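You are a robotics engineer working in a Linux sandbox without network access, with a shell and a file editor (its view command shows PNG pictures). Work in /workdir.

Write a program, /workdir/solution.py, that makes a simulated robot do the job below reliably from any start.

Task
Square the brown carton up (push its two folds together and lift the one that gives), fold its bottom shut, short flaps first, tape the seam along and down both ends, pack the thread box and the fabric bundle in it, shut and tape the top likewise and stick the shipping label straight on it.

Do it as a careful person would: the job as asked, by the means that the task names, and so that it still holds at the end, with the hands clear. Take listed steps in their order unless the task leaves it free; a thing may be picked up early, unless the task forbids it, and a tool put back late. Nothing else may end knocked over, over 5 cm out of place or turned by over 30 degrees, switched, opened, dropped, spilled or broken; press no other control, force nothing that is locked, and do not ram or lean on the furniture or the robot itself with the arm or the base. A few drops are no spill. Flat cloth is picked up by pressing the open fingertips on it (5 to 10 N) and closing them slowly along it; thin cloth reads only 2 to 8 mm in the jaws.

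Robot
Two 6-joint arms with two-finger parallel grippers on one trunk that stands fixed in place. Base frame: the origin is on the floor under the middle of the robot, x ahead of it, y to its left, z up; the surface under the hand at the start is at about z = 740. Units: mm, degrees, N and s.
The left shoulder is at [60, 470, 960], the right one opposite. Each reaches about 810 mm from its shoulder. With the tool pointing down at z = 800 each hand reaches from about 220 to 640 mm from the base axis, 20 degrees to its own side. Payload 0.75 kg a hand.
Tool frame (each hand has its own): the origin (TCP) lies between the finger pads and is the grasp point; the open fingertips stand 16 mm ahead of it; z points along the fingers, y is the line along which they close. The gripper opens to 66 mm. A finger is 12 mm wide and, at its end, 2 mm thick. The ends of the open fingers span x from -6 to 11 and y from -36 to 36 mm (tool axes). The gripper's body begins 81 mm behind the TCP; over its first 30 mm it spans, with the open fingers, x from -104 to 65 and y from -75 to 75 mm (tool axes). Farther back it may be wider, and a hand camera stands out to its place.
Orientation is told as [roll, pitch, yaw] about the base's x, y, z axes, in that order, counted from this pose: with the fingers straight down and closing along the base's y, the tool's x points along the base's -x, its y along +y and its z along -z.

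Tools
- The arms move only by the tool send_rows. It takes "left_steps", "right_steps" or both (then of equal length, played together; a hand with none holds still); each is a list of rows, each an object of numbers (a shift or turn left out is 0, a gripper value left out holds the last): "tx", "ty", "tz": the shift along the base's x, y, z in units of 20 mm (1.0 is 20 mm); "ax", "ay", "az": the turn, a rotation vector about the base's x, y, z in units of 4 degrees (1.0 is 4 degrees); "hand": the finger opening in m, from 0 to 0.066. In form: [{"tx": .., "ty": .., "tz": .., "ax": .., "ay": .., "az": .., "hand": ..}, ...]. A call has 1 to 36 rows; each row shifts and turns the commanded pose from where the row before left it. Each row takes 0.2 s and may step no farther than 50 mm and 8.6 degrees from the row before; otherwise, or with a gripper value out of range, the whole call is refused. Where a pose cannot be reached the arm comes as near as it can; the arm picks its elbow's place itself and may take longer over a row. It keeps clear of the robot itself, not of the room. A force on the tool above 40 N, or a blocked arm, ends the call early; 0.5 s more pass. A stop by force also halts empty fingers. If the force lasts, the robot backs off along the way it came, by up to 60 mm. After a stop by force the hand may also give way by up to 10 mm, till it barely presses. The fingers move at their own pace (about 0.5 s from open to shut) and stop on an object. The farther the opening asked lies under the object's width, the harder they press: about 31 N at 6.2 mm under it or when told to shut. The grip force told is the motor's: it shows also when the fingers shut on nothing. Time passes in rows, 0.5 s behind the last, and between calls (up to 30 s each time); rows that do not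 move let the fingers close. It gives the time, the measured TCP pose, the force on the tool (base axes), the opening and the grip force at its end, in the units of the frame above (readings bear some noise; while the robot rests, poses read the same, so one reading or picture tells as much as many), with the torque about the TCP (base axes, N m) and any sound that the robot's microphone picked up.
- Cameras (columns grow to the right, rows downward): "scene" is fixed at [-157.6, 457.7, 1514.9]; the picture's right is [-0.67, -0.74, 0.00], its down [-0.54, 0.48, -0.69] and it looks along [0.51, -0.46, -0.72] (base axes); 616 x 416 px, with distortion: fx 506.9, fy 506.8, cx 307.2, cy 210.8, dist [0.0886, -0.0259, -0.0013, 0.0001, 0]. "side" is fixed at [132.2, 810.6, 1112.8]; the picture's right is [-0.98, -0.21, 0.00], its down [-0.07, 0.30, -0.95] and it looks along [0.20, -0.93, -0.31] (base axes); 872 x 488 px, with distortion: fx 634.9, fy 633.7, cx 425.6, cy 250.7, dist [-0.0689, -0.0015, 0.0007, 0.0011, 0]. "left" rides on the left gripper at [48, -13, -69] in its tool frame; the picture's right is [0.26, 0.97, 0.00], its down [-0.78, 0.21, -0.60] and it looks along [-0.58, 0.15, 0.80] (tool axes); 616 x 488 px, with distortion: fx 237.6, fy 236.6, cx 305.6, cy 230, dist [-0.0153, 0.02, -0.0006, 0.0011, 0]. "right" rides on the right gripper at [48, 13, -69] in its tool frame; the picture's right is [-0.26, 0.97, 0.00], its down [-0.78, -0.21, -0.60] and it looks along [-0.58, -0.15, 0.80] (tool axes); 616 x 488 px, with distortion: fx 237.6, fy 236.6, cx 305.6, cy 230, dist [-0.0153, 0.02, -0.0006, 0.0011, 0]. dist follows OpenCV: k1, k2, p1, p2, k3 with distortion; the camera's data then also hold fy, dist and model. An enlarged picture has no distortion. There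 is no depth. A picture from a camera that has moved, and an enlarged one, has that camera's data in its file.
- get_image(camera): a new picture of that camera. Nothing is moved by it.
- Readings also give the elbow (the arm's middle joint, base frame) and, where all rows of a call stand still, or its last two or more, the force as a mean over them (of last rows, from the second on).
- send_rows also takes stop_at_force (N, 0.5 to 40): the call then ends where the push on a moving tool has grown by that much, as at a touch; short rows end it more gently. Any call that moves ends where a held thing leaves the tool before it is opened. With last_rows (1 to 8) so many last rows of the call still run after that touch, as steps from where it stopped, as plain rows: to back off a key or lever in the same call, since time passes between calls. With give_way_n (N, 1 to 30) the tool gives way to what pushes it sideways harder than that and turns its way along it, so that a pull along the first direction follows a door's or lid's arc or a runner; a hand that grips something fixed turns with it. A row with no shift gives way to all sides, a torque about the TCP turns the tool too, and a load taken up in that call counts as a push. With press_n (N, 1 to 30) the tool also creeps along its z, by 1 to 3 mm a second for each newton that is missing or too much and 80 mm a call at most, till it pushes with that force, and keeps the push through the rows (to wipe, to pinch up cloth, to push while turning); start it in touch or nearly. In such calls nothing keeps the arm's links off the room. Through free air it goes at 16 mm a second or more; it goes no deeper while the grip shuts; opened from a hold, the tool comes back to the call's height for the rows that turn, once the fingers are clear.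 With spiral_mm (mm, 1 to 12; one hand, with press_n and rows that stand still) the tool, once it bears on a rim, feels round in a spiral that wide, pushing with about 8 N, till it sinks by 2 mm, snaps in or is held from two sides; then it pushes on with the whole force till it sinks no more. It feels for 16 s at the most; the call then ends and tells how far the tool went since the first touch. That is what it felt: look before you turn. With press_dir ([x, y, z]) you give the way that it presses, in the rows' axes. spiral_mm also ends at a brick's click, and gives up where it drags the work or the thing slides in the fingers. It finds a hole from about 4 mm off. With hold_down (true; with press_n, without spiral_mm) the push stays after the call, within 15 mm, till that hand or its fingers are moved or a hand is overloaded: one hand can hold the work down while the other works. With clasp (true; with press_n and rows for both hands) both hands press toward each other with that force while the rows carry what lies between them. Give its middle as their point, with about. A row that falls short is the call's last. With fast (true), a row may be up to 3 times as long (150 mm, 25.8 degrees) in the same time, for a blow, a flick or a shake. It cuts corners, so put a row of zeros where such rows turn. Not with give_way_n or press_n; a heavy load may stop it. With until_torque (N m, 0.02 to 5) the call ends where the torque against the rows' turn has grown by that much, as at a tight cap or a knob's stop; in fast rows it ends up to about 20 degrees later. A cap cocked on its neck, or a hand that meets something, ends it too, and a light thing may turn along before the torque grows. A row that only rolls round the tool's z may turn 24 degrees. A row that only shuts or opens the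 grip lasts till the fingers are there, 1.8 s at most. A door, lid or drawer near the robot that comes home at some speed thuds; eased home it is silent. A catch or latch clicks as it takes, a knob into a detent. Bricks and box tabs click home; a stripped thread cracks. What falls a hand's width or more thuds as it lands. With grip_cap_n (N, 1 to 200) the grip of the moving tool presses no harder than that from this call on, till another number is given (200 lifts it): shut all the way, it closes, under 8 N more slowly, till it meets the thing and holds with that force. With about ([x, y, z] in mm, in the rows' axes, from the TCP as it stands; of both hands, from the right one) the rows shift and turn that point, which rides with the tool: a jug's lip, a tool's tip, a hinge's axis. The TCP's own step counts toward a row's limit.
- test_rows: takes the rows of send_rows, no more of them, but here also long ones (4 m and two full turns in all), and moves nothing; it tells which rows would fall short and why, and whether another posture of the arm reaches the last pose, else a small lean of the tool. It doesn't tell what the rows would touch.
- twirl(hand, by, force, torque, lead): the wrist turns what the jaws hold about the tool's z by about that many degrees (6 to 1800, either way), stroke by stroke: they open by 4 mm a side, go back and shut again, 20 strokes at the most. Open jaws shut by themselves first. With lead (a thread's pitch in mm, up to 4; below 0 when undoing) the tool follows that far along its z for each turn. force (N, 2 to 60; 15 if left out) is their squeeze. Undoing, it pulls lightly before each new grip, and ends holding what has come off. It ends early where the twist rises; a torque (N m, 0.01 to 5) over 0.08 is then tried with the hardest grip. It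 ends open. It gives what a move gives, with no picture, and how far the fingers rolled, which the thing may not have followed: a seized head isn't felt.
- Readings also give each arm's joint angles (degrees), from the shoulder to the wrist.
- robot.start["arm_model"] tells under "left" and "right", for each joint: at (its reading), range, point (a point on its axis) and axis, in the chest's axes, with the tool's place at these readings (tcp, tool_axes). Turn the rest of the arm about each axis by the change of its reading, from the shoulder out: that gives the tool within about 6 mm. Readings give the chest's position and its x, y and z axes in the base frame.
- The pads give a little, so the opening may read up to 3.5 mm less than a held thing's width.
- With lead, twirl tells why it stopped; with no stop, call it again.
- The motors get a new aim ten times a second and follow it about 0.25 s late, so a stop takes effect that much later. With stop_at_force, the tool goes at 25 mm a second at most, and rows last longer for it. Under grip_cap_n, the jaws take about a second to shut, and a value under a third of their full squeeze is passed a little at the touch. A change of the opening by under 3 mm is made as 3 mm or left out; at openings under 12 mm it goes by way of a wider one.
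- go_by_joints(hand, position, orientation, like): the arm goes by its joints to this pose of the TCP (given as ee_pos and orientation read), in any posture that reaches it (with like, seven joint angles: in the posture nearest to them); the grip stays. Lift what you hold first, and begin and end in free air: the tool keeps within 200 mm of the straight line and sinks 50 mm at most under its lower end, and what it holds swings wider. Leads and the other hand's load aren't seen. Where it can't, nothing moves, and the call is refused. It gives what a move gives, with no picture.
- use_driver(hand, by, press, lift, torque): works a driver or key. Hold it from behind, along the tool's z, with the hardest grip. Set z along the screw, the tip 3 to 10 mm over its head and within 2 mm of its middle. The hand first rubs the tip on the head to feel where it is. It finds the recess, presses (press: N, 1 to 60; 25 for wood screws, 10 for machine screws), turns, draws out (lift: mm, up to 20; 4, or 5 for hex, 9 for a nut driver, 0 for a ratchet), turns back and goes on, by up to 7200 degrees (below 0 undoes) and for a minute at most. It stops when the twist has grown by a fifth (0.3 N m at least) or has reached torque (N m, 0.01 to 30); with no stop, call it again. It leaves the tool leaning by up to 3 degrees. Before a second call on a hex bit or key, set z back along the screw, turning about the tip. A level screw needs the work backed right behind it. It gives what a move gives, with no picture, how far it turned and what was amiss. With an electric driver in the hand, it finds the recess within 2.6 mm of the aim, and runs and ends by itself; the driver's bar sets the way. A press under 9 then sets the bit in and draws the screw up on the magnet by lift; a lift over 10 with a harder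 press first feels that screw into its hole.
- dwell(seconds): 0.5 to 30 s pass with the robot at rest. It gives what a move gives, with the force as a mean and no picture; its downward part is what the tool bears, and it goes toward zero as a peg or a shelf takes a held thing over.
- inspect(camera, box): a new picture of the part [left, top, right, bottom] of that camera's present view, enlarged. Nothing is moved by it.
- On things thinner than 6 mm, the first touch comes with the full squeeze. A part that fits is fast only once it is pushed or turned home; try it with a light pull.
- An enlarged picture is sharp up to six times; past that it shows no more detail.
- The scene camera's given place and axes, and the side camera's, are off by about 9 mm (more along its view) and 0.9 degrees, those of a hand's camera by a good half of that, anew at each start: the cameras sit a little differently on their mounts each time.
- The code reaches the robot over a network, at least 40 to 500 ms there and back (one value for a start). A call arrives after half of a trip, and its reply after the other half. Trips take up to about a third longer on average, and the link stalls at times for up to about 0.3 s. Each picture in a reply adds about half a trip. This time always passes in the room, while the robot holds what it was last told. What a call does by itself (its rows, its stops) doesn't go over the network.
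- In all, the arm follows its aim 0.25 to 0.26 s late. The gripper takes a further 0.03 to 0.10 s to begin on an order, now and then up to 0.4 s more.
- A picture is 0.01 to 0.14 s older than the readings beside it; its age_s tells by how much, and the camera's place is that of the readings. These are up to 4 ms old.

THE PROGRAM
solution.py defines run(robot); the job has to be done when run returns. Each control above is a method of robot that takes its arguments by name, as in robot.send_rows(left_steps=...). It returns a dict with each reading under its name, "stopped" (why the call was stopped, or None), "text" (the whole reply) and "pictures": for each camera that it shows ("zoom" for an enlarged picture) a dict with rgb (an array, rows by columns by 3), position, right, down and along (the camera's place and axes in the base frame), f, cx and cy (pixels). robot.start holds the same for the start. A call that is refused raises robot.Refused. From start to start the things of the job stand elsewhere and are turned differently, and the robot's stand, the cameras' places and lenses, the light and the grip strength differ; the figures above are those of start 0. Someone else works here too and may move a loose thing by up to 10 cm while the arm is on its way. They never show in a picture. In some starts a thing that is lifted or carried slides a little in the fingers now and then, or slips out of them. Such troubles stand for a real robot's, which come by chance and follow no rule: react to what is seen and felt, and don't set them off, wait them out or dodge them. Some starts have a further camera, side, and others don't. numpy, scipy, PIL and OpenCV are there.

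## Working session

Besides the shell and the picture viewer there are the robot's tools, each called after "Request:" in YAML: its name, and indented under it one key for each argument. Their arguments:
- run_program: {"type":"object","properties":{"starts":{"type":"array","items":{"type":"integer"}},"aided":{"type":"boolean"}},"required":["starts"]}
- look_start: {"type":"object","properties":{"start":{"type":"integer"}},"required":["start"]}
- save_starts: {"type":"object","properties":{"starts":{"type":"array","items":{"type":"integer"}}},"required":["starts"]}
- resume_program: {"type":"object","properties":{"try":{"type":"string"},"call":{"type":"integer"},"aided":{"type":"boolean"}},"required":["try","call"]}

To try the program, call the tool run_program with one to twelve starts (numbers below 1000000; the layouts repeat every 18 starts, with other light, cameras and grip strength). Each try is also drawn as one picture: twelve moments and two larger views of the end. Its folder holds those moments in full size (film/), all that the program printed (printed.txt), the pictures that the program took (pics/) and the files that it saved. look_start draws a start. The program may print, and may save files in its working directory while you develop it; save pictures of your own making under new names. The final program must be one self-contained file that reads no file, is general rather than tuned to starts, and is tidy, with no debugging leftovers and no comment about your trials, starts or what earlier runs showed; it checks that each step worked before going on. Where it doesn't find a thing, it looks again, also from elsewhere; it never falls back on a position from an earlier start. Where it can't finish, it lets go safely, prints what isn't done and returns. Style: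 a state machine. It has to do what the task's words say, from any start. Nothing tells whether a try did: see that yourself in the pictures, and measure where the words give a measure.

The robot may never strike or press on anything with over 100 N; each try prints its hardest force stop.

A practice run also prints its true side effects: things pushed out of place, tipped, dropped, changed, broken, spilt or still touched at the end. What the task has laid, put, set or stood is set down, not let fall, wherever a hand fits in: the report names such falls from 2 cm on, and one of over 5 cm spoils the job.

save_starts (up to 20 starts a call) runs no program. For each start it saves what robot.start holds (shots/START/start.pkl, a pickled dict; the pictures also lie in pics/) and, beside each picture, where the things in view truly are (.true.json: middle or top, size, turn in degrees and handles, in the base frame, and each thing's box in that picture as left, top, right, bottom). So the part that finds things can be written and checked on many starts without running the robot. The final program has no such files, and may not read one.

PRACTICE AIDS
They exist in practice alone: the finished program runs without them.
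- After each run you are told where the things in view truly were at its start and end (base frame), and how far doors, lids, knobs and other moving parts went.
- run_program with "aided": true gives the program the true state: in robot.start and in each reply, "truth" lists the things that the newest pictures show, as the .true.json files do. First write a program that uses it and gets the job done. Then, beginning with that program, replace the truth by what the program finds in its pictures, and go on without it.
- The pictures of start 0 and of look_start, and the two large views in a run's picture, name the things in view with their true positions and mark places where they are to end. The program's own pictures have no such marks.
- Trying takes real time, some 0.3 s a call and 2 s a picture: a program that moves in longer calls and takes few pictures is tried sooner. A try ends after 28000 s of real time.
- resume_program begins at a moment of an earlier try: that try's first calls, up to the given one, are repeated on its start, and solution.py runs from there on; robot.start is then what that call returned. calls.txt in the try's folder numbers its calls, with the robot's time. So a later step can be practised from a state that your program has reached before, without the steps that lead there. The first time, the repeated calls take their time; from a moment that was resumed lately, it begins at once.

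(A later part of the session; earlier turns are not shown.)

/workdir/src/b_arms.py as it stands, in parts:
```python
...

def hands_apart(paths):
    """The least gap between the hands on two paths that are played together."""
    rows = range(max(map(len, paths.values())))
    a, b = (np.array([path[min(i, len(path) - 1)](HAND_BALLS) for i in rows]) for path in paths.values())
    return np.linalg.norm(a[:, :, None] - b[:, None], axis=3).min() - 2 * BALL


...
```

```bash
cd /workdir; cat src/z_run.py src/j_label.py
```

```text
# ---------------------------------------------------------------- the state machine

def look_at_carton(job):
    """Sees how far the job has got."""
    stance = job.find_carton()
    if stance == "lying":
        return next_when_lying(job)
    if stance == "tipped":
        return stand_on_bottom
    job.end = stance
    return next_when_standing(job)


def start_over(job):
    """Opens the fingers, draws the hands back along them and lifts them clear."""
    arms = job.arms
    for hand in HANDS:
        arms.carry(hand, 0)
    arms.move({h: Pose(arms.at[h].p, arms.at[h].R) for h in HANDS}, rows=4,
              grips={h: arms.opening[h] + 30 for h in HANDS}, grip_cap_n=200)
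    for _ in range(2):
        if arms.shift({h: (-45 * arms.at[h].R[:, 2] + 30 * EZ) * (arms.tip(h)[2] < TABLE + 280) for h in HANDS}, step=12):
            break
    arms.settle(HANDS)
    return look_at_carton


# The state that follows a trouble in a state, if not start_over: what a hand holds is first set down.
AFTER_TROUBLE = {take_gun: lift_gun, tape_seam: leave_seam, leave_seam: lift_gun, return_gun: lift_gun, pack: put_back,
                 start_over: look_at_carton}
PATIENCE = {look_at_carton: 60, start_over: 30}  # how often a state is tried for an end of the carton, if not 7 times


class Job:
    """What the states share."""

    def __init__(self, robot):
        self.robot, self.arms = robot, Arms(robot)
        self.eyes = Eyes(robot, self.arms)
        self.stances, self.end, self.retries = ("lying",), "bottom", 0
        self.splayed, self.sealed, self.packed = set(), set(), set()
        self.strip_sounded_right, self.taken = {}, {}
        self.opening_place = self.gun_home = self.label_hold = self.label = self.lost = None
        self.gun_hold, self.wiped = gun_hold(), False

    @property
    def box(self):
        return self.eyes.pose("carton")

    @property
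    def wall(self):
        return max(self.eyes.seen["carton"].values[3], 0)

    @property
    def flaps(self):
        return dict(zip(FLAPS, self.eyes.seen["carton"].values[4:]))

    @staticmethod
    def must(worked, otherwise):
        if not worked:
            raise Trouble(otherwise)

    def find_carton(self, hands=HANDS):
        """Looks for the carton with these hands' cameras, and tells its stance."""
        possible = ("bottom", "tipped", "top") if "bottom" in self.sealed else ("lying", "bottom")
        self.stances = (self.eyes.carton(self.stances, possible, hands),)
        return self.stances[0]

    def undone(self):
        steps = {"the bottom is not shut and taped": "bottom" in self.sealed,
                 **{"the %s is not packed" % name: name in self.packed for name in GOODS},
                 "the top is not shut and taped": "top" in self.sealed,
                 "the tape gun is not back in its place": not self.gun_home,
                 "the label is not stuck on": self.label and self.wiped,
                 "the label is not straight": not self.label or abs(wrap(self.label.yaw - self.box.yaw, 180)) < 10}
        return [step for step, done in steps.items() if not done]

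    def approach(self, name, places, grips=None):
        """Takes the open hands to their places() near a thing, and looks at it again from there. Gives its pose.

        A thing that can't be seen from there is looked for anew, and trusted if that finds it where it was.
        """
        for _ in range(3):
            before, hands = self.eyes.pose(name), list(places())
            self.arms.travel(places(), dict.fromkeys(hands, WIDE))
            if not self.eyes.again(name, hands):
                lost, self.lost = self.lost, before
                self.must(lost and lost.gap(before)[0] < 12, "the %s is no longer where it was" % name)
            if max(before.gap(self.eyes.pose(name)) / vec(18, 6)) < 1:
                self.must(self.arms.move(places(), rows=3, grips=grips), "met something near the " + name)
                self.arms.settle(hands)
                self.note("approached")
                return self.eyes.pose(name)
        raise Trouble("the %s does not keep still" % name)


def run(robot):
    job, state, visits, troubles, given_up = Job(robot), look_at_carton, Counter(), 0, False
    while state and not (given_up and state is look_at_carton):
        job.retries = visits[state, job.end]
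        visits[state, job.end] += 1
        job.note(state)
        try:
            if job.retries >= PATIENCE.get(state, 7):
                given_up = True
                raise Trouble("tried too often")
            state = state(job)
        except (Trouble, robot.Refused) as trouble:
            print("%s: %s" % (state.__name__, trouble))
            job.note("trouble")
            state, troubles = AFTER_TROUBLE.get(state, start_over), troubles + 1
            given_up = given_up or troubles > 20
    print("Not done: " + "; ".join(job.undone()) if job.undone() else "Done.")
# ---------------------------------------------------------------- the label

LABEL = vec(114, 76)  # its frame has its origin in its middle and x from the end that stands out of the feeder
PINCH = 14.0          # so much of it is between the fingers


def label_hold(slant, camera):
    """The left tool in the label's frame: the fingers over and under its free end."""
    ahead = rz(slant) @ (cos(25), 0, -sin(25))
    return tool((PINCH - LABEL[0] / 2, 0, 0), axes(ahead, x=camera * rz(slant) @ EY))


def label_place(box):
    return box @ Pose((0, 30, CARD))


def next_when_sealed(job):
    """The state that follows for the packed and taped carton; None when the job is done."""
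    job.label = job.eyes.stuck_label()
    job.note("label %s" % (job.label and np.r_[job.box.inv()(job.label.p)[:2], wrap(job.label.yaw - job.box.yaw, 180)]))
    if not job.label:
        return slide_carton if astray(job.box, 50, 18) else take_label
    return None if job.wiped else wipe_label


def take_label(job):
    """Pinches the end of the label that stands out and draws it off the feeder."""
    arms = job.arms

    def grip(hold, along=0.0, up=0.0):
        label = facing_away(job.eyes.pose("label"), "left")
        return (label @ hold).shifted(label.R @ (along, 0, up))

    def merit(hold):
        poses = [grip(hold), grip(hold, -110, 30), grip(hold, -45, 70), label_place(job.box) @ hold]
        return min(25, *(ease("left", pose) for pose in poses)) - abs(heading(hold.R[:, 2])) / 3

    job.eyes.thing("label", "left")
    hold = job.label_hold = max((label_hold(slant, camera) for slant in range(-30, 31, 10) for camera in (1, -1)), key=merit)
    job.approach("label", lambda: {"left": grip(hold, -45, 70)}, {"left": 36})
    job.must(arms.move({"left": grip(hold, -35, 5)}, step=12), "met something at the label")
    arms.settle(["left"])
    job.note("pregrasp")
    job.must(arms.move({"left": grip(hold)}, step=6), "met something at the label")
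    arms.grip({"left": 0})
    job.note("pinched")
    job.must(arms.move({"left": [grip(hold, -50, 6), grip(hold, -100, 31)]}, step=7), "could not draw the label off")
    job.note("drawn")
    arms.shift({"left": 70 * EZ})
    job.note("up")
    return lay_label


def label_finger(label, x, y=0.0, height=0.0, push=0.0):
    """The right hand's shut fingers on the label."""
    return (label @ tool((x, y, height), leaning(-EY, 28, -EY))).pushing(-push * EZ)


def lay_label(job):
    """Lays the label down from its far end, and holds it there while the left fingers leave it."""
    arms = job.arms
    job.find_carton(["right"])
    place, hold = label_place(job.box), job.label_hold
    free = LABEL[0] - PINCH

    def lowered(angle):
        """The label, stuck at its far end, rising to the fingers at this angle."""
        return (place @ hold).shifted(place.R @ (free * (1 - cos(angle)), 0, free * sin(angle) + 2))

    arms.move({"left": Pose(np.r_[arms.aim["left"].p[:2], lowered(42).p[2] + 45], arms.aim["left"].R)})
    job.must(arms.move({"left": lowered(42).shifted(30 * EZ)}), "could not carry the label")
    arms.settle(["left"])
    job.note("label over")
    job.must(arms.move({"left": [lowered(a) for a in (42, 34, 26, 18, 11, 5)]}, step=7), "could not lay the label down")
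    job.note("label laid")
    arms.travel({"right": label_finger(place, 45, 0, 30)}, grips={"right": 0})
    job.must(arms.move({"right": [label_finger(place, 45), label_finger(place, 45, push=7), label_finger(place, 0, push=7)]}, step=8),
             "could not press the label")
    job.note("pressed")
    arms.move({"left": lowered(5).shifted(7 * EZ)}, rows=4, grips={"left": 14})
    job.note("opened")
    arms.shift({"left": place.R @ (-35, 0, 3)}, step=5)
    job.note("out")
    arms.shift({"left": place.R @ (-40, 70, 70)})
    arms.move({"right": [label_finger(place, -50, push=7), label_finger(place, -50, 0, 60)]}, step=12)
    return look_at_carton


def wipe_label(job):
    """Strokes the label down from its middle to its ends and corners."""
    arms = job.arms
    label = job.label @ Pose(R=rz(180 * (job.label.R[:, 0] @ job.box.R[:, 0] < 0)))
    arms.travel({"right": label_finger(label, 0, 0, 30)}, grips={"right": 0})
    strokes = []
    for x, y in ((-52, 0), (52, 0), (-52, 26), (-52, -26), (52, -26), (52, 26)):
        strokes += [label_finger(label, *spot) for spot in ((0, y / 3, 14), (0, y / 3, 0, 7), (x / 4, y, 0, 7), (x, y, 0, 7), (x, y, 14))]
    job.must(arms.move({"right": strokes}, step=14), "could not wipe the label on")
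    job.note("wiped")
    arms.shift({"right": (0, -80, 70)})
    job.wiped = True
    return look_at_carton
```

```bash
cd /workdir; sed -i 's/hands_apart/room_between/g' src/b_arms.py; cat src/a_geometry.py src/b_arms.py
```

```text
from collections import Counter, namedtuple
from copy import copy
from itertools import product

import cv2
import numpy as np
from scipy.linalg import block_diag
from scipy.spatial.transform import Rotation

# ---------------------------------------------------------------- geometry

EX, EY, EZ = np.eye(3)
DOWN = np.diag([-1.0, 1.0, -1.0])  # tool axes with the fingers straight down
TABLE = 740.0
HANDS = ("left", "right")
SIDE = {"left": 1.0, "right": -1.0}


def vec(*v):
    return np.array(v, float)


def unit(v):
    return np.asarray(v, float) / np.linalg.norm(v)


def sin(degrees):
    return np.sin(np.radians(degrees))


def cos(degrees):
    return np.cos(np.radians(degrees))


def wrap(degrees, period=360.0):
    return (degrees + period / 2) % period - period / 2


def turn(v):
    """Rotation matrix of a rotation vector in degrees."""
    angle = np.linalg.norm(v)
    if angle < 1e-12:
        return np.eye(3)
    x, y, z = np.asarray(v, float) / angle
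    k = np.array([[0, -z, y], [z, 0, -x], [-y, x, 0]])
    return np.eye(3) + sin(angle) * k + (1 - cos(angle)) * k @ k


def turn_of(matrix):
    """Rotation vector, in degrees, of a rotation matrix."""
    return np.degrees(Rotation.from_matrix(matrix).as_rotvec())


def rx(a):
    return turn((a, 0, 0))


def ry(a):
    return turn((0, a, 0))


def rz(a):
    return turn((0, 0, a))


def axes(z, x=None, y=None):
    """Axes with the given z, and x or y as near to the given one as can be."""
    z = unit(z)
    if x is None:
        x = np.cross(y, z)
    x = unit(x - z * (z @ x))
    return np.column_stack([x, np.cross(z, x), z])


def heading(v):
    return float(np.degrees(np.arctan2(v[1], v[0])))


class Pose:
    """A place p and axes R; `a @ b` is pose b, given in a, seen from outside a.

    A hand's pose may also hold the push that it is to give there: a force and its moment about p.
    """

    def __init__(self, p=(0, 0, 0), R=None, push=(0, 0, 0, 0, 0, 0)):
        self.p = np.array(p, float)
        self.R = np.eye(3) if R is None else np.array(R, float)
        self.push = np.array(push, float)

    def __matmul__(self, other):
        return Pose(self.p + self.R @ other.p, self.R @ other.R)

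    def __call__(self, points):
        return self.p + np.asarray(points, float) @ self.R.T

    def inv(self):
        return Pose(-self.R.T @ self.p, self.R.T)

    def shifted(self, v):
        return Pose(self.p + v, self.R, self.push)

    def pushing(self, force, point=None):
        lever = np.zeros(3) if point is None else point - self.p
        return Pose(self.p, self.R, np.r_[force, np.cross(lever, force)])

    def turned(self, v, about=None):
        about = self.p if about is None else about
        return Pose(about + turn(v) @ (self.p - about), turn(v) @ self.R)

    def toward(self, other, share):
        spin = turn(share * turn_of(other.R @ self.R.T))
        return Pose(self.p + share * (other.p - self.p), spin @ self.R, self.push + share * (other.push - self.push))

    def gap(self, other):
        """Distance and angle to another pose."""
        return np.linalg.norm(other.p - self.p), np.linalg.norm(turn_of(other.R @ self.R.T))

    @property
    def yaw(self):
        return heading(self.R[:, 0])


def flat_pose(x, y, yaw, z=TABLE):
    return Pose((x, y, z), rz(yaw))


def block(low, high):
    """The eight corners of a box."""
    return np.array([(x, y, z) for x in (low[0], high[0]) for y in (low[1], high[1])
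                     for z in (low[2], high[2])], float)


def drum(x, y, radius, bottom, top, sides=20):
    """Corners of a prism that stands for an upright cylinder."""
    a = np.arange(sides) * 360.0 / sides
    return np.array([(x + radius * cos(b), y + radius * sin(b), z) for b in a for z in (bottom, top)])
# ---------------------------------------------------------------- arms

TIP = 16.0        # fingertips ahead of the TCP
WIDE = 66.0       # widest opening
FOREARM, WRIST = 300.0, 199.7
UPPER_ARM = vec(60, 0, 300)
LINK_TO_TOOL = np.array([[0, 0, 1.0], [0, 1, 0], [-1, 0, 0]])
STIFFNESS = vec(145, 210, 430, 55, 60, 22)  # N m per radian
JOINT_RANGE = np.array([[-175, 175], [-104, 70], [2, 178], [-175, 175], [-105, 126], [-175, 175.0]])

HAND_OUTLINE = np.vstack([block(*part) for part in (
    ((-28, -75, -106), (25, 75, -84)), ((-25, -28, -210), (25, 28, -150)), ((-104, -22, -128), (-62, 22, -81)),
    ((44, -22, -84), (65, 22, -64)), ((-14, -60, -45), (18, 60, -45)), ((-5, -36, 0), (5, 36, TIP)))])
HAND_BALLS = np.array([(0, 0, -10), (0, 45, -92), (0, -45, -92), (-75, 0, -105), (40, 0, -80), (0, 0, -170)])
BALL = 37.0           # the radius of these balls, which fill the hand
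CLUTTER = TABLE + 80  # all that lies about is lower than this


class Trouble(Exception):
    """A step did not come out as it should."""


def shoulder(hand):
    return vec(60, 470 * SIDE[hand], 960)


def links(hand, q):
    """Axes of the upper arm, the forearm and the hand at the joint angles q."""
    s = -SIDE[hand]
    upper = rz(s * q[0]) @ ry(q[1])
    fore = upper @ ry(q[2] - 90)
    return upper, fore, fore @ rx(s * q[3]) @ ry(q[4]) @ rx(s * q[5])


def forward(hand, q):
    """Tool pose at the joint angles q."""
    upper, fore, link = links(hand, q)
    p = shoulder(hand) + upper @ UPPER_ARM + fore[:, 0] * FOREARM + link[:, 0] * WRIST
    return Pose(p, link @ LINK_TO_TOOL)


def inverse(hand, pose):
    """Joint angles for a tool pose (elbow up, wrist bent forward), or None out of reach."""
    s = -SIDE[hand]
    link = pose.R @ LINK_TO_TOOL.T
    wrist = pose.p - WRIST * link[:, 0] - shoulder(hand)
    out, span, upper = np.hypot(*wrist[:2]), np.linalg.norm(wrist), np.linalg.norm(UPPER_ARM)
    bend = (upper ** 2 + span ** 2 - FOREARM ** 2) / (2 * upper * span)
    if abs(bend) > 1:
        return None
    rise = np.degrees(np.arctan2(wrist[2], out) + np.arccos(bend))
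    lean = 90 - rise - np.degrees(np.arctan2(UPPER_ARM[0], UPPER_ARM[2]))
    pitch = -heading((out - upper * cos(rise), wrist[2] - upper * sin(rise)))
    m = (rz(heading(wrist)) @ ry(pitch)).T @ link
    return vec(s * heading(wrist), lean, pitch - lean + 90, s * heading((-m[2, 0], m[1, 0])),
               np.degrees(np.arccos(np.clip(m[0, 0], -1, 1))), s * heading((m[0, 2], m[0, 1])))


def skew(hand, q, offsets):
    """Where the tool is, seen from where it is read, if the joints truly stand by these offsets beyond q."""
    return forward(hand, q).inv() @ forward(hand, q + offsets)


def ease(hand, pose):
    """Degrees to spare at the tightest joint, a stretched arm and a straight wrist included."""
    q = inverse(hand, pose)
    if q is None:
        return -90.0
    return float(min((q - JOINT_RANGE[:, 0]).min(), (JOINT_RANGE[:, 1] - q).min(), q[4] - 8, q[2] - 18))


def easiest(hand, way, holds, enough=15.0):
    """The first of the holds with which the hand follows a thing's way with ease, else the best."""
    return max(holds, key=lambda hold: min(enough, *(ease(hand, pose @ hold) for pose in way)))


def slack(hand, q, trend):
    """By how much the soft joints must be told beyond q: their sag, and their friction along the trend."""
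    upper, fore, link = links(hand, np.r_[0, q[1:]])
    load = (upper @ UPPER_ARM)[0] / 300 + 0.55 * fore[0, 0] + 0.15 * link[0, 0]
    sag = vec(0, -1.32 * load, -0.3 * fore[0, 0], 0, 0, 0)
    return sag + 0.9 * trend * vec(0.17, 0.42 + 0.67 * abs(load), 0.42, 0.24, 0.28, 0.17)


def strain(hand, q, push):
    """By how much the joints must be told beyond q for the tool to give a push."""
    s = -SIDE[hand]
    upper, fore, link = links(hand, q)
    from_wrist = WRIST * link[:, 0]
    from_elbow = from_wrist + FOREARM * fore[:, 0]
    levers = [from_elbow + upper @ UPPER_ARM] * 2 + [from_elbow] + [from_wrist] * 3
    hinges = [s * EZ, upper[:, 1], upper[:, 1], s * fore[:, 0], (fore @ rx(s * q[3]))[:, 1], s * link[:, 0]]
    torques = np.sum(hinges * (np.cross(levers, push[:3]) + push[3:]), axis=1) / 1000
    return np.degrees(torques / STIFFNESS)


def tool(point, R, at=(0, 0, TIP)):
    """The tool pose with axes R that has its own point `at` (the fingertips' middle) at `point`."""
    return Pose(np.asarray(point, float) - R @ np.asarray(at, float), R)


def leaning(toward, angle, camera):
    """Tool axes, fingers down, with the wrist leaning toward one side and the camera on another."""
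    return axes(-unit(toward) * sin(angle) - EZ * cos(angle), x=camera)


def line(start, goal, count):
    return [start.toward(goal, (i + 1) / count) for i in range(count)]


def rows_for(start, goal, step=25.0, spin=6.0):
    distance, angle = start.gap(goal)
    return int(np.ceil(max(distance / step, angle / spin, np.linalg.norm((goal.push - start.push)[:3]) / 2.5)))


def sweep(hand, start, goal):
    """The poses from start to goal with the joints turning evenly; None if either is out of reach."""
    a, b = inverse(hand, start), inverse(hand, goal)
    if a is None or b is None:
        return None
    probe = [forward(hand, a + (b - a) * i / 12) for i in range(13)]
    gaps = np.array([p.gap(q) for p, q in zip(probe, probe[1:])]).max(0) * 12
    count = 1 + int(max(gaps[0] / 38, gaps[1] / 7.5))
    return [forward(hand, a + (b - a) * (i + 1) / count) for i in range(count)]


def room_between(paths):
    """The least gap between the hands on two paths that are played together."""
    rows = range(max(map(len, paths.values())))
    a, b = (np.array([path[min(i, len(path) - 1)](HAND_BALLS) for i in rows]) for path in paths.values())
    return np.linalg.norm(a[:, :, None] - b[:, None], axis=3).min() - 2 * BALL


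class Drive:
    """Turns the poses wanted of one hand into the poses that it has to be told."""

    def __init__(self, hand):
        self.hand = hand
        self.weight, self.weight_at, self.offsets = 0.0, np.zeros(3), np.zeros(6)
        self.told = self.bias = self.give = self.q = self.trend = None

    def restart(self, reading):
        self.told, self.bias, self.give = reading, Pose(), Pose()
        self.q, self.trend = inverse(self.hand, reading), np.zeros(6)

    def follow(self, pose):
        q = inverse(self.hand, pose)
        if q is not None:
            q = q - self.offsets
            strained = q + strain(self.hand, q, pose.push + pose.pushing(self.weight * EZ, pose(self.weight_at)).push)
            change = wrap(strained - (strained if self.q is None else self.q))
            moved = np.abs(change) > 0.2
            self.trend = np.where(moved, np.sign(change), self.trend)
            self.q = strained - np.where(moved, 0, change)
            told = strained + slack(self.hand, q, self.trend)
            self.give = pose.inv() @ forward(self.hand, told)
        led = pose @ self.give
        return Pose(led.p + self.bias.p, led.R @ self.bias.R)

    def learn(self, pose):
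        """The hand, free of touch, has come to this pose for what it was told."""
        self.q, self.bias = None, Pose()
        plain = self.follow(pose)
        self.bias = Pose(self.told.p - plain.p, plain.R.T @ self.told.R)


class Arms:
    """Moves both arms; keeps where the hands are (at) and the poses last wanted (aim)."""

    def __init__(self, robot):
        self.robot = robot
        self.reading, self.at, self.force, self.opening, self.joints = {}, {}, {}, {}, {}
        self.drives = {h: Drive(h) for h in HANDS}
        self.sounds = []
        self.obstacle = Pose(), np.zeros(3)  # the carton: its place on the table, and how far it reaches from there
        self.read(robot.start)
        self.aim = dict(self.at)
        for h, drive in self.drives.items():
            drive.restart(self.reading[h])
            drive.told = drive.follow(self.at[h])

    def read(self, reply):
        self.reply = reply
        self.sounds += str(reply.get("heard") or "").replace(",", " ").split()
        for hand in HANDS:
            angles = Rotation.from_euler("xyz", reply[hand + "_orientation"], degrees=True)
            self.reading[hand] = Pose(reply[hand + "_ee_pos"], angles.as_matrix() @ DOWN)
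            self.force[hand] = vec(*reply[hand + "_ft_force"])
            self.opening[hand] = reply[hand + "_grip_width"]
            self.joints[hand] = np.delete(reply[hand + "_joint angles"], 2)
            self.at[hand] = self.reading[hand] @ skew(hand, self.joints[hand], self.drives[hand].offsets)

    def correct(self, hand, offsets):
        """From now on the joints are taken to stand by these offsets beyond their readings. Nothing moves."""
        drive, aim = self.drives[hand], self.aim[hand]
        change = skew(hand, self.joints[hand] + drive.offsets, offsets - drive.offsets)
        drive.offsets, self.at[hand] = offsets, self.at[hand] @ change
        self.aim[hand] = Pose((aim @ change).p, aim.R @ change.R, aim.push)

    def tip(self, hand):
        return self.at[hand]((0, 0, TIP))

    def lead(self, hand):
        """How far the wanted place lies from the one that is read."""
        return self.aim[hand].p - self.at[hand].p

    def carry(self, hand, weight, at=(0, 0, 0)):
        """From now on the hand bears this weight at this point of its own."""
        self.drives[hand].weight, self.drives[hand].weight_at = weight, np.asarray(at, float)

    def play(self, paths, grips=None, **options):
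        """Runs a row or more for each pose of the paths. Returns whether all rows ran."""
        grips = grips or {}
        rows = {h: [] for h in paths}
        longest = max(map(len, paths.values()))
        for poses in zip(*(path + path[-1:] * (longest - len(path)) for path in paths.values())):
            legs = {h: (self.drives[h].told, self.drives[h].follow(p)) for h, p in zip(paths, poses)}
            parts = 1 + int(max(max(d / 49, a / 8.4) for d, a in (a.gap(b) for a, b in legs.values())))
            for h, (before, after) in legs.items():
                step = np.r_[(after.p - before.p) / 20, turn_of(after.R @ before.R.T) / 4] / parts
                row = dict(zip(("tx", "ty", "tz", "ax", "ay", "az"), step.tolist()))
                if h in grips:
                    row["hand"] = float(np.clip(grips[h], 0, WIDE)) / 1000
                rows[h] += [row] * parts
                self.drives[h].told = after
        self.aim.update({h: path[-1] for h, path in paths.items()})
        for first in range(0, len(next(iter(rows.values()))), 36):
            self.read(self.robot.send_rows(**{h + "_steps": r[first:first + 36] for h, r in rows.items()}, **options))
            if self.reply["stopped"] or any("out of reach" in key for key in self.reply):
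                self.aim = dict(self.at)
                for h in HANDS:
                    self.drives[h].restart(self.reading[h])
                if "left the tool" in (self.reply["stopped"] or ""):
                    raise Trouble("a thing slipped out of the fingers")
                return False
        return True

    def move(self, goals, step=25.0, spin=6.0, rows=1, grips=None, **options):
        """Takes the hands together, on straight lines, through their poses (one or a list each)."""
        goals = {h: g if isinstance(g, list) else [g] for h, g in goals.items()}
        paths = {h: [self.aim[h]] for h in goals}
        for leg in zip(*goals.values()):
            count = max(rows, *(rows_for(paths[h][-1], goal, step, spin) for h, goal in zip(goals, leg)))
            for h, goal in zip(goals, leg):
                paths[h] += line(paths[h][-1], goal, count)
        return self.play({h: p[1:] for h, p in paths.items()}, grips, **options)

    def shift(self, shifts, **options):
        return self.move({h: self.aim[h].shifted(v) for h, v in shifts.items()}, **options)

    def grip(self, grips, rows=4, **options):
        return self.move({h: self.aim[h] for h in grips}, rows=rows, grips=grips, **options)

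    def swing(self, goals, grips=None):
        """Takes the hands through free air with their joints turning evenly."""
        paths = {h: sweep(h, self.aim[h], goal) for h, goal in goals.items()}
        return self.play(paths, grips) if all(paths.values()) else self.move(goals, grips=grips)

    def clearance(self, poses):
        """How near a hand comes, at these poses, to the carton or to what lies about."""
        points = np.vstack([pose(HAND_OUTLINE) for pose in poses])
        place, reach = self.obstacle
        beyond = np.abs(place.inv()(points)) - reach
        distances = np.linalg.norm(np.maximum(beyond, 0), axis=1) + np.minimum(beyond.max(axis=1), 0)
        return min(distances.min(), points[:, 2].min() - CLUTTER)

    def route(self, hand, goal, margin):
        """A way to the goal: straight up, across and straight down, no higher than it has to be."""
        start, best = Pose(self.aim[hand].p, self.aim[hand].R), None
        for up, down in sorted(product(range(0, 201, 40), repeat=2), key=sum):
            high, over = start.shifted(up * EZ), goal.shifted(down * EZ)
            across = sweep(hand, high, over)
            if across and min(ease(hand, high) if up else 1, ease(hand, over) if down else 1) > 0:
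                room = self.clearance([high] + across)
                if best is None or room > best[0] + 2:
                    best = room, line(start, high, up // 20) + across + [over] + line(over, goal, down // 20)
                if room > margin:
                    break
        if best is None:
            raise Trouble("the %s hand cannot get there" % hand)
        return best[1]

    def travel(self, goals, grips=None, margin=20.0):
        """Takes the hands to free places, clear of the carton and of each other, and settles them there."""
        for _ in range(3):
            paths = {h: self.route(h, goal, margin) for h, goal in goals.items()}
            if len(paths) > 1:
                timings = [{**paths, h: [self.aim[h]] * wait + paths[h]} for wait in (0, 4, 8, 16) for h in HANDS]
                paths = max(timings, key=lambda timing: min(round(room_between(timing)), 35))
            if self.play(paths, grips):
                return self.settle(goals)
            self.shift({h: 25 * EZ for h in goals})
            self.settle(goals)
        raise Trouble("the way is blocked")

    def settle(self, hands, within=3.0):
        """In free air: learns what is left of the joints' give and corrects for it."""
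        goals = {h: self.aim[h] for h in hands}
        for _ in range(2):
            off = {h: g for h, g in goals.items() if max(g.gap(self.at[h]) * vec(1, 2.5)) > within}
            for h in off:
                self.drives[h].learn(self.at[h])
                self.aim[h] = self.at[h]
            if not off or not self.move(off, rows=2, step=12):
                return

    def trim(self, hand, direction, within=3.0):
        """In touch with something: corrects what the hand lacks along a direction in which it is free."""
        for _ in range(2 if within > 2 else 4):
            lack = self.lead(hand) @ direction
            if abs(lack) < within:
                return
            self.drives[hand].bias.p += np.clip(lack, -15, 15) * direction
            self.move({hand: self.aim[hand]}, rows=2)

    def feel(self, ways, reach, step=3.0):
        """Steps each hand along its way till it stays behind, and aims it there. Returns whether all did."""
        ways = dict(ways)
        for _ in range(int(reach / step)):
            before = dict(self.at)
            if not self.shift({h: step * way for h, way in ways.items()}):
                return False
            for h, way in list(ways.items()):
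                if (self.at[h].p - before[h].p) @ way < 0.45 * step and self.lead(h) @ way > 0.6 * step:
                    self.aim[h] = self.aim[h].shifted(-(self.lead(h) @ way) * way)
                    del ways[h]
            if not ways:
                return True
        return False
```

```bash
cd /workdir; cat src/f_open.py src/g_shut.py
```

```text
# ---------------------------------------------------------------- squaring the carton up

LEFT_FOLD = HALF[0] + 2.0  # the flat carton's edges, in its lying frame
RIGHT_FOLD = -HALF[0] - 2 * HALF[1] - 2.0
# A push opens the carton only if the fingertips' edges meet the folds level with the creases.
SQUEEZES = ((16, 4.2, 17), (17, 3.2, 20), (14, 5.2, 20))  # the left hand's lean, the right one's height, the push


def right_corner(wall):
    """Where the right fold is, in the lying frame, with the short walls raised by this angle."""
    return vec(0, -HALF[0] - 2 * HALF[1] * cos(wall), CARD + 2 * HALF[1] * sin(wall))


def next_when_lying(job):
    """The state that follows for a carton that lies on a long wall."""
    if job.wall > 8:
        return stand_tube if job.wall > 83 else square_up
    if not job.opening_place:  # the left hand needs room between the carton and the label's feeder
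        job.opening_place = flat_pose(np.clip(job.eyes.thing("label", "left", closely=False).p[0] - 112, 372, 430), 22, 0)
    return snap_open if max(job.box.gap(job.opening_place) / vec(17, 7)) < 1 else place_flat


def place_flat(job):
    """Drags the flat carton under both hands' fingertips to where there is room to open it."""
    arms, goal = job.arms, job.opening_place
    middle = Pose((0, -HALF[1], 0))

    def finger(hand, pose, height=0.0, push=0.0):
        spot = (pose @ middle)((0, 115 * SIDE[hand], 9 + height))
        return tool(spot, leaning(vec(-0.5, SIDE[hand], 0), 16, -EX)).pushing(-push * EZ)

    lying = job.approach("carton", lambda: {h: finger(h, job.box, 30) for h in HANDS}, dict.fromkeys(HANDS, 0))
    start, end = lying @ middle, goal @ middle
    way = [Pose(start.toward(end, min(1, 2 * s)).p, start.toward(end, s).R) @ middle.inv() for s in np.linspace(0, 1, 9)]
    job.must(arms.move({h: [finger(h, lying), finger(h, lying, push=5)] for h in HANDS}, step=9), "met something over the carton")
    job.note("pressed")
    job.must(arms.move({h: [finger(h, pose, push=5) for pose in way] for h in HANDS}, step=12), "could not drag the carton")
    job.note("dragged")
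    arms.move({h: [finger(h, goal), finger(h, goal, 40)] for h in HANDS})
    return look_at_carton


def snap_open(job):
    """Pushes the two folds together and lifts the right one, which gives, until the walls rise."""
    arms = job.arms
    lean, hover, hardest = SQUEEZES[job.retries % len(SQUEEZES)]

    def beside(hand, y, angle):
        outward = SIDE[hand] * EY
        return job.box @ tool((0, y + SIDE[hand] * 12 * cos(angle), 26), leaning(outward, angle, outward), (8, 0, TIP))

    lying = job.approach("carton", lambda: {"left": beside("left", LEFT_FOLD + 10, lean), "right": beside("right", RIGHT_FOLD - 8, 17)},
                         dict.fromkeys(HANDS, 0))
    across = lying.R[:, 1]
    arms.shift(dict.fromkeys(HANDS, -20 * EZ), step=8)
    job.must(arms.feel(dict.fromkeys(HANDS, -EZ), 30), "did not feel the table")
    job.note("down")
    right = arms.aim["right"].shifted(hover * EZ)
    arms.move({"left": arms.aim["left"].shifted(4 * EZ - 2 * across), "right": right.shifted(6 * EZ)}, step=8)
    arms.move({"left": arms.aim["left"].shifted(-3 * EZ - 6 * across), "right": right}, step=4)
    arms.trim("right", EZ, 0.7)
    job.must(arms.feel({"left": -across}, 44, 4), "did not feel the folds")
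    job.note("in")
    left = arms.aim["left"].shifted(-EZ)

    def squeeze(stations, **options):
        """Takes the right fold to these angles of the walls with these pushes; the left hand leans out of their way."""
        leans = [np.interp(wall, (35, 62), (0, 24 - lean)) for wall, _ in stations]
        return arms.move({"left": [left.turned(-more * lying.R[:, 0], left((8, 0, TIP))).pushing(-0.7 * push * across - 5 * EZ)
                                   for more, (_, push) in zip(leans, stations)],
                          "right": [right.shifted(lying.R @ (right_corner(wall) - right_corner(0))).pushing(push * across)
                                    for wall, push in stations]}, **options)

    job.must(squeeze(((0, 3), (0, 9), (4.2, 13), (4.2, hardest), (4.5, hardest)), rows=3), "the folds do not give")
    job.note("snap")
    job.must(squeeze(((9, hardest - 2), (16, 11), (25, 8), (35, 7)), step=9), "the folds do not give")
    job.note("35")
    highest = 63 if arms.lead("right") @ across < 6 else 35
    job.must(squeeze([(wall, 6) for wall in range(35, highest + 1, 4)], step=14), "the walls do not rise")
    job.note("70")
    squeeze([(wall, 2 - (highest - wall) / 12) for wall in range(highest - 11, 7, -11)], step=22)
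    arms.shift({"left": 10 * across + 50 * EZ, "right": -15 * across + 60 * EZ})
    return look_at_carton


def square_up(job):
    """Bends the walls far past upright, so that they spring back to square."""
    arms = job.arms
    level = dict.fromkeys(HANDS, 0.0)  # how much higher than seen each hand has felt its support

    def slid(wall):
        """The carton goes to the right as it narrows, which makes room for the left hand."""
        room = np.clip(job.box.p[1] + 80, 0, 2 * HALF[1] * (cos(job.wall) - cos(np.clip(wall, job.wall, max(job.wall, 75)))))
        return job.box @ Pose((0, -room, 0))

    def corner(wall, push=0.0, down=0.0, height=0.0, gap=0.0):
        """The open right hand astride the upper right corner, one fingertip on the top."""
        reach = WIDE / cos(20) if wall < 70 else WIDE * (cos(20) + sin(20) * cos(wall) / sin(wall))
        spot = right_corner(wall) + (0, reach - CARD * sin(wall) - gap, CARD + level["right"] + height)
        return (slid(wall) @ tool(spot, leaning(-EY, 20, -EX), (2, WIDE / 2, TIP))).pushing(job.box.R @ (0, push, -down))

    def blocking(wall, gap=0.0, height=2.0):
        """The left fingertips at the foot of the left wall, which keep the carton from sliding."""
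        lean = np.interp(wall, (40, 88), (15, 44))
        pose = slid(wall) @ tool((0, LEFT_FOLD + 3 + gap, level["left"] + height), leaning(EY, lean, -EX), (2, 0, TIP))
        return pose.pushing(-np.clip(wall / 20, 1, 4) * (gap == 0) * job.box.R[:, 1])

    lying = job.approach("carton", lambda: {"left": blocking(job.wall, 14, 30), "right": corner(job.wall, height=26, gap=20)},
                         {"left": 0})
    first = job.wall
    job.must(arms.move({"left": blocking(first, 12, 6), "right": corner(first, height=9, gap=20)}, step=8),
             "met something beside the carton")
    job.must(arms.feel({"left": -EZ}, 27), "did not feel the table")
    level["left"] = arms.aim["left"].p[2] - blocking(first, 12, 0).p[2]
    arms.move({"left": [blocking(first, 12, 8), blocking(first, 8, 3)]}, step=4)
    job.note("under")
    walls = np.linspace(first, 92, 16)
    job.must(arms.move({"left": [blocking(a) for a in walls], "right": [corner(a, np.interp(a, (20, 60), (1, 3)), 0, 9) for a in walls]},
                       step=12, spin=4), "the walls do not rise")
    job.note("86")
    job.must(arms.feel({"right": -EZ}, 27), "did not feel the carton's top")
    level["right"] = arms.aim["right"].p[2] - corner(92).p[2]
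    job.must(arms.move({"left": blocking(90), "right": corner(97, 4, 17)}, step=4), "the walls do not rise")
    job.note("90")
    job.must(arms.move({"left": [blocking(90, 14, 14), blocking(90, 30, 50), blocking(40, 90, 170).shifted(slid(90).p - slid(40).p)]},
                       step=16), "the left hand is caught")
    job.note("left gone")
    job.must(arms.move({"right": [corner(a, 3, np.interp(a, (100, 135), (17, 10))) for a in range(100, 136, 5)]}, step=8),
             "the walls do not bend")
    job.robot.dwell(seconds=3)
    job.note("135")
    arms.move({"right": [corner(a, height=9, gap=5) for a in range(130, 79, -10)]}, step=14)
    arms.shift({"right": lying.R @ (0, -40, 50)})
    return look_at_carton


def stand_tube(job):
    """Stands the square tube up with its bottom flaps on top."""
    goal = flat_pose(np.clip(job.box.p[0] - 22, 345, 385), 0, 0)
    job.stances = ("lying", "bottom")
    stand_up(job, side_flap_holds(HALF[0], 39, 30, 19), HEIGHT / 2 + FLAP, HALF[1] + CARD, goal)
    return look_at_carton
# ---------------------------------------------------------------- shutting an end

def work_place(height):
    """Where the standing carton is in easy reach of both hands and of the tape gun."""
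    return flat_pose(*((396, -50) if height > TABLE + HEIGHT + FLAP / 2 else (418, -42)), -23, height)


def astray(box, distance, angle):
    """Whether the carton stands farther than that from the work place."""
    return max(box.gap(work_place(box.p[2])) / vec(distance, angle)) > 1


def next_when_standing(job):
    """The state that follows for a standing carton, by how far its upper end is shut."""
    long, short = [job.flaps[h] for h in HANDS], [job.flaps["near"], job.flaps["far"]]
    taped = job.eyes.taped_share() if job.end in job.strip_sounded_right else 0
    if taped > 0.9 and job.strip_sounded_right[job.end]:
        job.sealed.add(job.end)
    if job.end in job.sealed:
        return turn_over if job.end == "bottom" else next_when_sealed(job)
    if taped > 0.25 or min(long) > 38:
        return hold_shut if in_gun_reach(job.box) else slide_carton
    if max(long) > 22:
        return fold_long_flaps
    if job.end not in job.splayed or max(long) > -4 or astray(job.box, 40, 13):
        return place_carton
    if job.end == "top" and still_to_pack(job):
        return pack
    return fold_long_flaps if min(short) > 62 else fold_short_flaps


def long_flap_pinch(hand, angle):
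    """A hand's hold on the upper edge of the long flap on its side."""
    x, tilt = {"left": (-35, 35), "right": (20, 0)}[hand]
    upright = Pose((x, SIDE[hand] * (HALF[1] + CARD / 2), 57), axes((sin(tilt), 0, -cos(tilt)), x=-EX))
    return flap(hand, angle) @ flap(hand, 0).inv() @ upright


def place_carton(job):
    """Carries the open carton to the work place by its long flaps and bends them out of the way."""
    arms = job.arms
    splay = {"left": -10, "right": -14}
    holds = {h: long_flap_pinch(h, min(splay[h], job.flaps[h])) for h in HANDS}

    def astride(hand):
        return job.box @ Pose(long_flap_pinch(hand, job.flaps[hand]).p, holds[hand].R)

    box = job.approach("carton", lambda: {h: astride(h).shifted(65 * EZ) for h in HANDS})
    job.must(arms.move({h: [astride(h), box @ holds[h]] for h in HANDS}, step=10), "met something at the long flaps")
    arms.grip(dict.fromkeys(HANDS, 0), rows=5)
    job.note("pinched")
    job.must(min(arms.opening.values()) > 1, "missed a long flap")
    goal = work_place(box.p[2])
    way = [box.toward(goal, s).shifted(12 * EZ) for s in np.linspace(0, 1, 8)] + [goal.shifted(-3 * EZ)]
    job.must(arms.move({h: [p @ holds[h] for p in way] for h in HANDS}, step=14, spin=4), "could not carry the carton")
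    job.note("carried")

    def bent(share):
        return {h: goal.shifted(-5 * EZ) @ long_flap_pinch(h, splay[h] + share * out) for h, out in (("left", -40), ("right", -56))}

    job.must(arms.move({h: [bent(s)[h] for s in np.linspace(0, 1, 11)] for h in HANDS}), "could not bend the flaps out")
    job.robot.dwell(seconds=1.5)
    job.note("bent")
    arms.move({h: [bent(s)[h] for s in (0.8, 0.6, 0.4, 0.3)] for h in HANDS})
    arms.grip(dict.fromkeys(HANDS, 50))
    arms.shift({h: -50 * arms.at[h].R[:, 2] + 20 * EZ for h in HANDS})
    job.splayed.add(job.end)
    return look_at_carton


def short_flap_push(hand, angle):
    """Shut fingers on the outer face of a short flap: the left hand's on the near one, the right's on the far."""
    back = np.interp(angle, (105, 135), (0.34, 0.12))
    name, across, lean, roll = {"left": ("near", 5, (back, 0.09), 30), "right": ("far", 30, (-0.1, 0.53), -115)}[hand]
    spot = flap(name, angle)((0, CARD, 60)) + across * EY
    return tool(spot, axes((*lean, -1), x=rz(roll) @ EX), (2, 0, TIP))


def fold_short_flaps(job):
    """Bends both short flaps well past level, so that they stay nearly shut by themselves."""
    arms = job.arms
    first = {"left": job.flaps["near"] - 25, "right": job.flaps["far"] - 25}
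    deepest = 138 if job.end == "bottom" else 124
    outside = {h: short_flap_push(h, first[h]) for h in HANDS}
    box = job.approach("carton", lambda: {h: job.box @ outside[h].shifted((0, 40 * SIDE[h], 55)) for h in HANDS}, dict.fromkeys(HANDS, 0))
    job.must(arms.move({h: box @ outside[h] for h in HANDS}, step=14), "met something beside the short flaps")
    arms.move({h: [box @ short_flap_push(h, a) for a in np.linspace(first[h], deepest, 16)] for h in HANDS}, step=11)
    job.robot.dwell(seconds=3)
    job.note("deep")
    arms.move({h: [box @ short_flap_push(h, a) for a in (120, 100, 80, 60)] for h in HANDS}, step=14)
    arms.shift({h: -80 * arms.aim[h].R[:, 2] for h in HANDS})
    return look_at_carton


def right_flap_push(angle, x=45.0):
    """The right hand's shut fingers on the outer face of the right flap."""
    return tool(flap("right", angle)((-x, CARD, 52)), leaning(-EY, 22, -EY))


def astride_seam(angle=90.0):
    """The open left hand with one fingertip on the left flap; once that is shut, the other is on the right one."""
    return tool(flap("left", angle)((-55, CARD, 60 - angle / 8)), leaning(-EX, 50, EX), (-4, -WIDE / 2, TIP))


def fold_long_flaps(job):
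    """The right hand holds the short flaps down until the left flap covers them; then the right flap follows."""
    arms = job.arms
    tilt, covered = (80, 75) if job.end == "bottom" else (61, 63)
    uncovered = job.flaps["left"] < 22

    def between(height, aside=0.0):
        return job.box @ tool((0, 13 - aside, height), leaning(-EY, 22, -EY))

    def edge(angle, back=0.0):
        return job.box @ flap("left", angle) @ Pose((-88 - back, CARD / 2, 52), axes((sin(tilt), 0, -cos(tilt)), x=EZ))

    def outside(height):
        return job.box @ right_flap_push(job.flaps["right"], -25).shifted((0, -50, height))

    box = job.approach("carton", lambda: {"right": between(105, 25) if uncovered else outside(60),
                                          "left": edge(job.flaps["left"], 70).shifted(70 * EZ)})
    first, angles = job.flaps["left"], job.flaps
    job.must(arms.move({"right": between(40) if uncovered else arms.aim["right"], "left": edge(first, 50)}, step=15),
             "met something over the flaps")
    arms.settle(HANDS)
    job.note("above")
    job.must(arms.move({"right": between(-24) if uncovered else arms.aim["right"], "left": edge(first)}, step=7),
             "could not press the short flaps down")
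    arms.grip({"left": 0})
    job.note("down")
    job.must(arms.opening["left"] > 1, "missed the left flap")
    job.must(arms.move({"left": [edge(a).shifted(-5 * EZ) for a in np.linspace(first, 55, 12)]}, step=6), "the left flap jams")
    job.note("B55")
    if uncovered:
        job.must(arms.move({"right": [between(20, 20), between(115, 45)]}), "the right hand is caught")
    arms.move({"left": [edge(a).shifted(-6 * EZ) for a in (60, covered)], "right": [outside(75), outside(60)]},
              step=15, grips={"right": 0})
    job.note("B75")
    job.must(arms.move({"right": outside(0)}, step=15), "met something beside the right flap")
    way = [box @ right_flap_push(a, np.interp(a, (55, 85), (-25, 45))).shifted(-2 * EZ) for a in np.linspace(angles["right"], 85, 14)]
    job.must(arms.move({"right": way + [(box @ right_flap_push(90)).pushing(-8 * EZ)]}, step=12), "the right flap jams")
    job.note("A90")
    arms.grip({"left": 20})
    arms.move({"left": edge(covered, 48).shifted(14 * EZ)}, step=10)
    job.note("left out")
    above = box @ astride_seam(15).shifted(25 * EZ)
    arms.move({"left": [above.shifted(box.R @ (-80, 0, 5)), above]}, step=15, grips={"left": WIDE})
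    arms.settle(["left"])
    job.must(arms.move({"left": [box @ astride_seam(a) for a in range(15, 91, 15)]}, step=8), "the left flap jams")
    return hand_over


def hold_shut(job):
    """Puts both hands back on long flaps that have stayed nearly shut."""
    arms = job.arms
    holds = {"left": astride_seam(), "right": right_flap_push(90)}
    box = job.approach("carton", lambda: {h: (job.box @ holds[h]).shifted(75 * EZ) for h in HANDS}, {"right": 0})
    job.must(arms.move({"left": box @ holds["left"], "right": (box @ holds["right"]).pushing(-8 * EZ)}, step=10),
             "could not press the flaps down")
    return hand_over


def slide_carton(job):
    """Clasps the shut carton between the open hands and slides it to the work place."""
    arms, goal = job.arms, work_place(job.box.p[2])
    holds = {h: easiest(h, [job.box, goal], [tool((0, SIDE[h] * (HALF[1] + CARD), -30), leaning(SIDE[h] * EY, 35, camera * SIDE[h] * EY))
                                             for camera in (-1, 1)]) for h in HANDS}

    def clasp(hand, box, gap=0.0, push=0.0):
        outward = SIDE[hand] * box.R[:, 1]
        return (box @ holds[hand]).shifted(gap * outward).pushing(-push * outward)

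    box = job.approach("carton", lambda: {h: clasp(h, job.box, 25).shifted(80 * EZ) for h in HANDS})
    job.must(arms.move({h: [clasp(h, box, 20), clasp(h, box), clasp(h, box, push=7)] for h in HANDS}, step=10),
             "could not clasp the carton")
    job.must(arms.move({h: [clasp(h, box.toward(goal, s), push=7) for s in np.linspace(0, 1, 9)] for h in HANDS}, step=10, spin=3),
             "could not slide the carton")
    job.note("slid")
    arms.move({h: [clasp(h, goal), clasp(h, goal, 25), clasp(h, goal, 25).shifted(60 * EZ)] for h in HANDS}, step=12)
    return look_at_carton


def hand_over(job):
    """Leaves the left hand holding both long flaps shut, and frees the right one."""
    arms, box = job.arms, job.box
    job.must(arms.move({"left": (box @ astride_seam()).pushing(-17 * EZ)}), "could not hold the carton")
    arms.move({"right": box @ right_flap_push(90).shifted((0, -40, 70))})
    job.note("held")
    job.find_carton(["right"])
    off = job.box.inv()(arms.tip("left")) - astride_seam()((0, 0, TIP))
    job.must((np.abs(off) < (28, 20, 14)).all(), "the left hand is not astride the shut seam")
    job.must(in_gun_reach(job.box), "the carton is out of the tape gun's reach")
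    return take_gun
```

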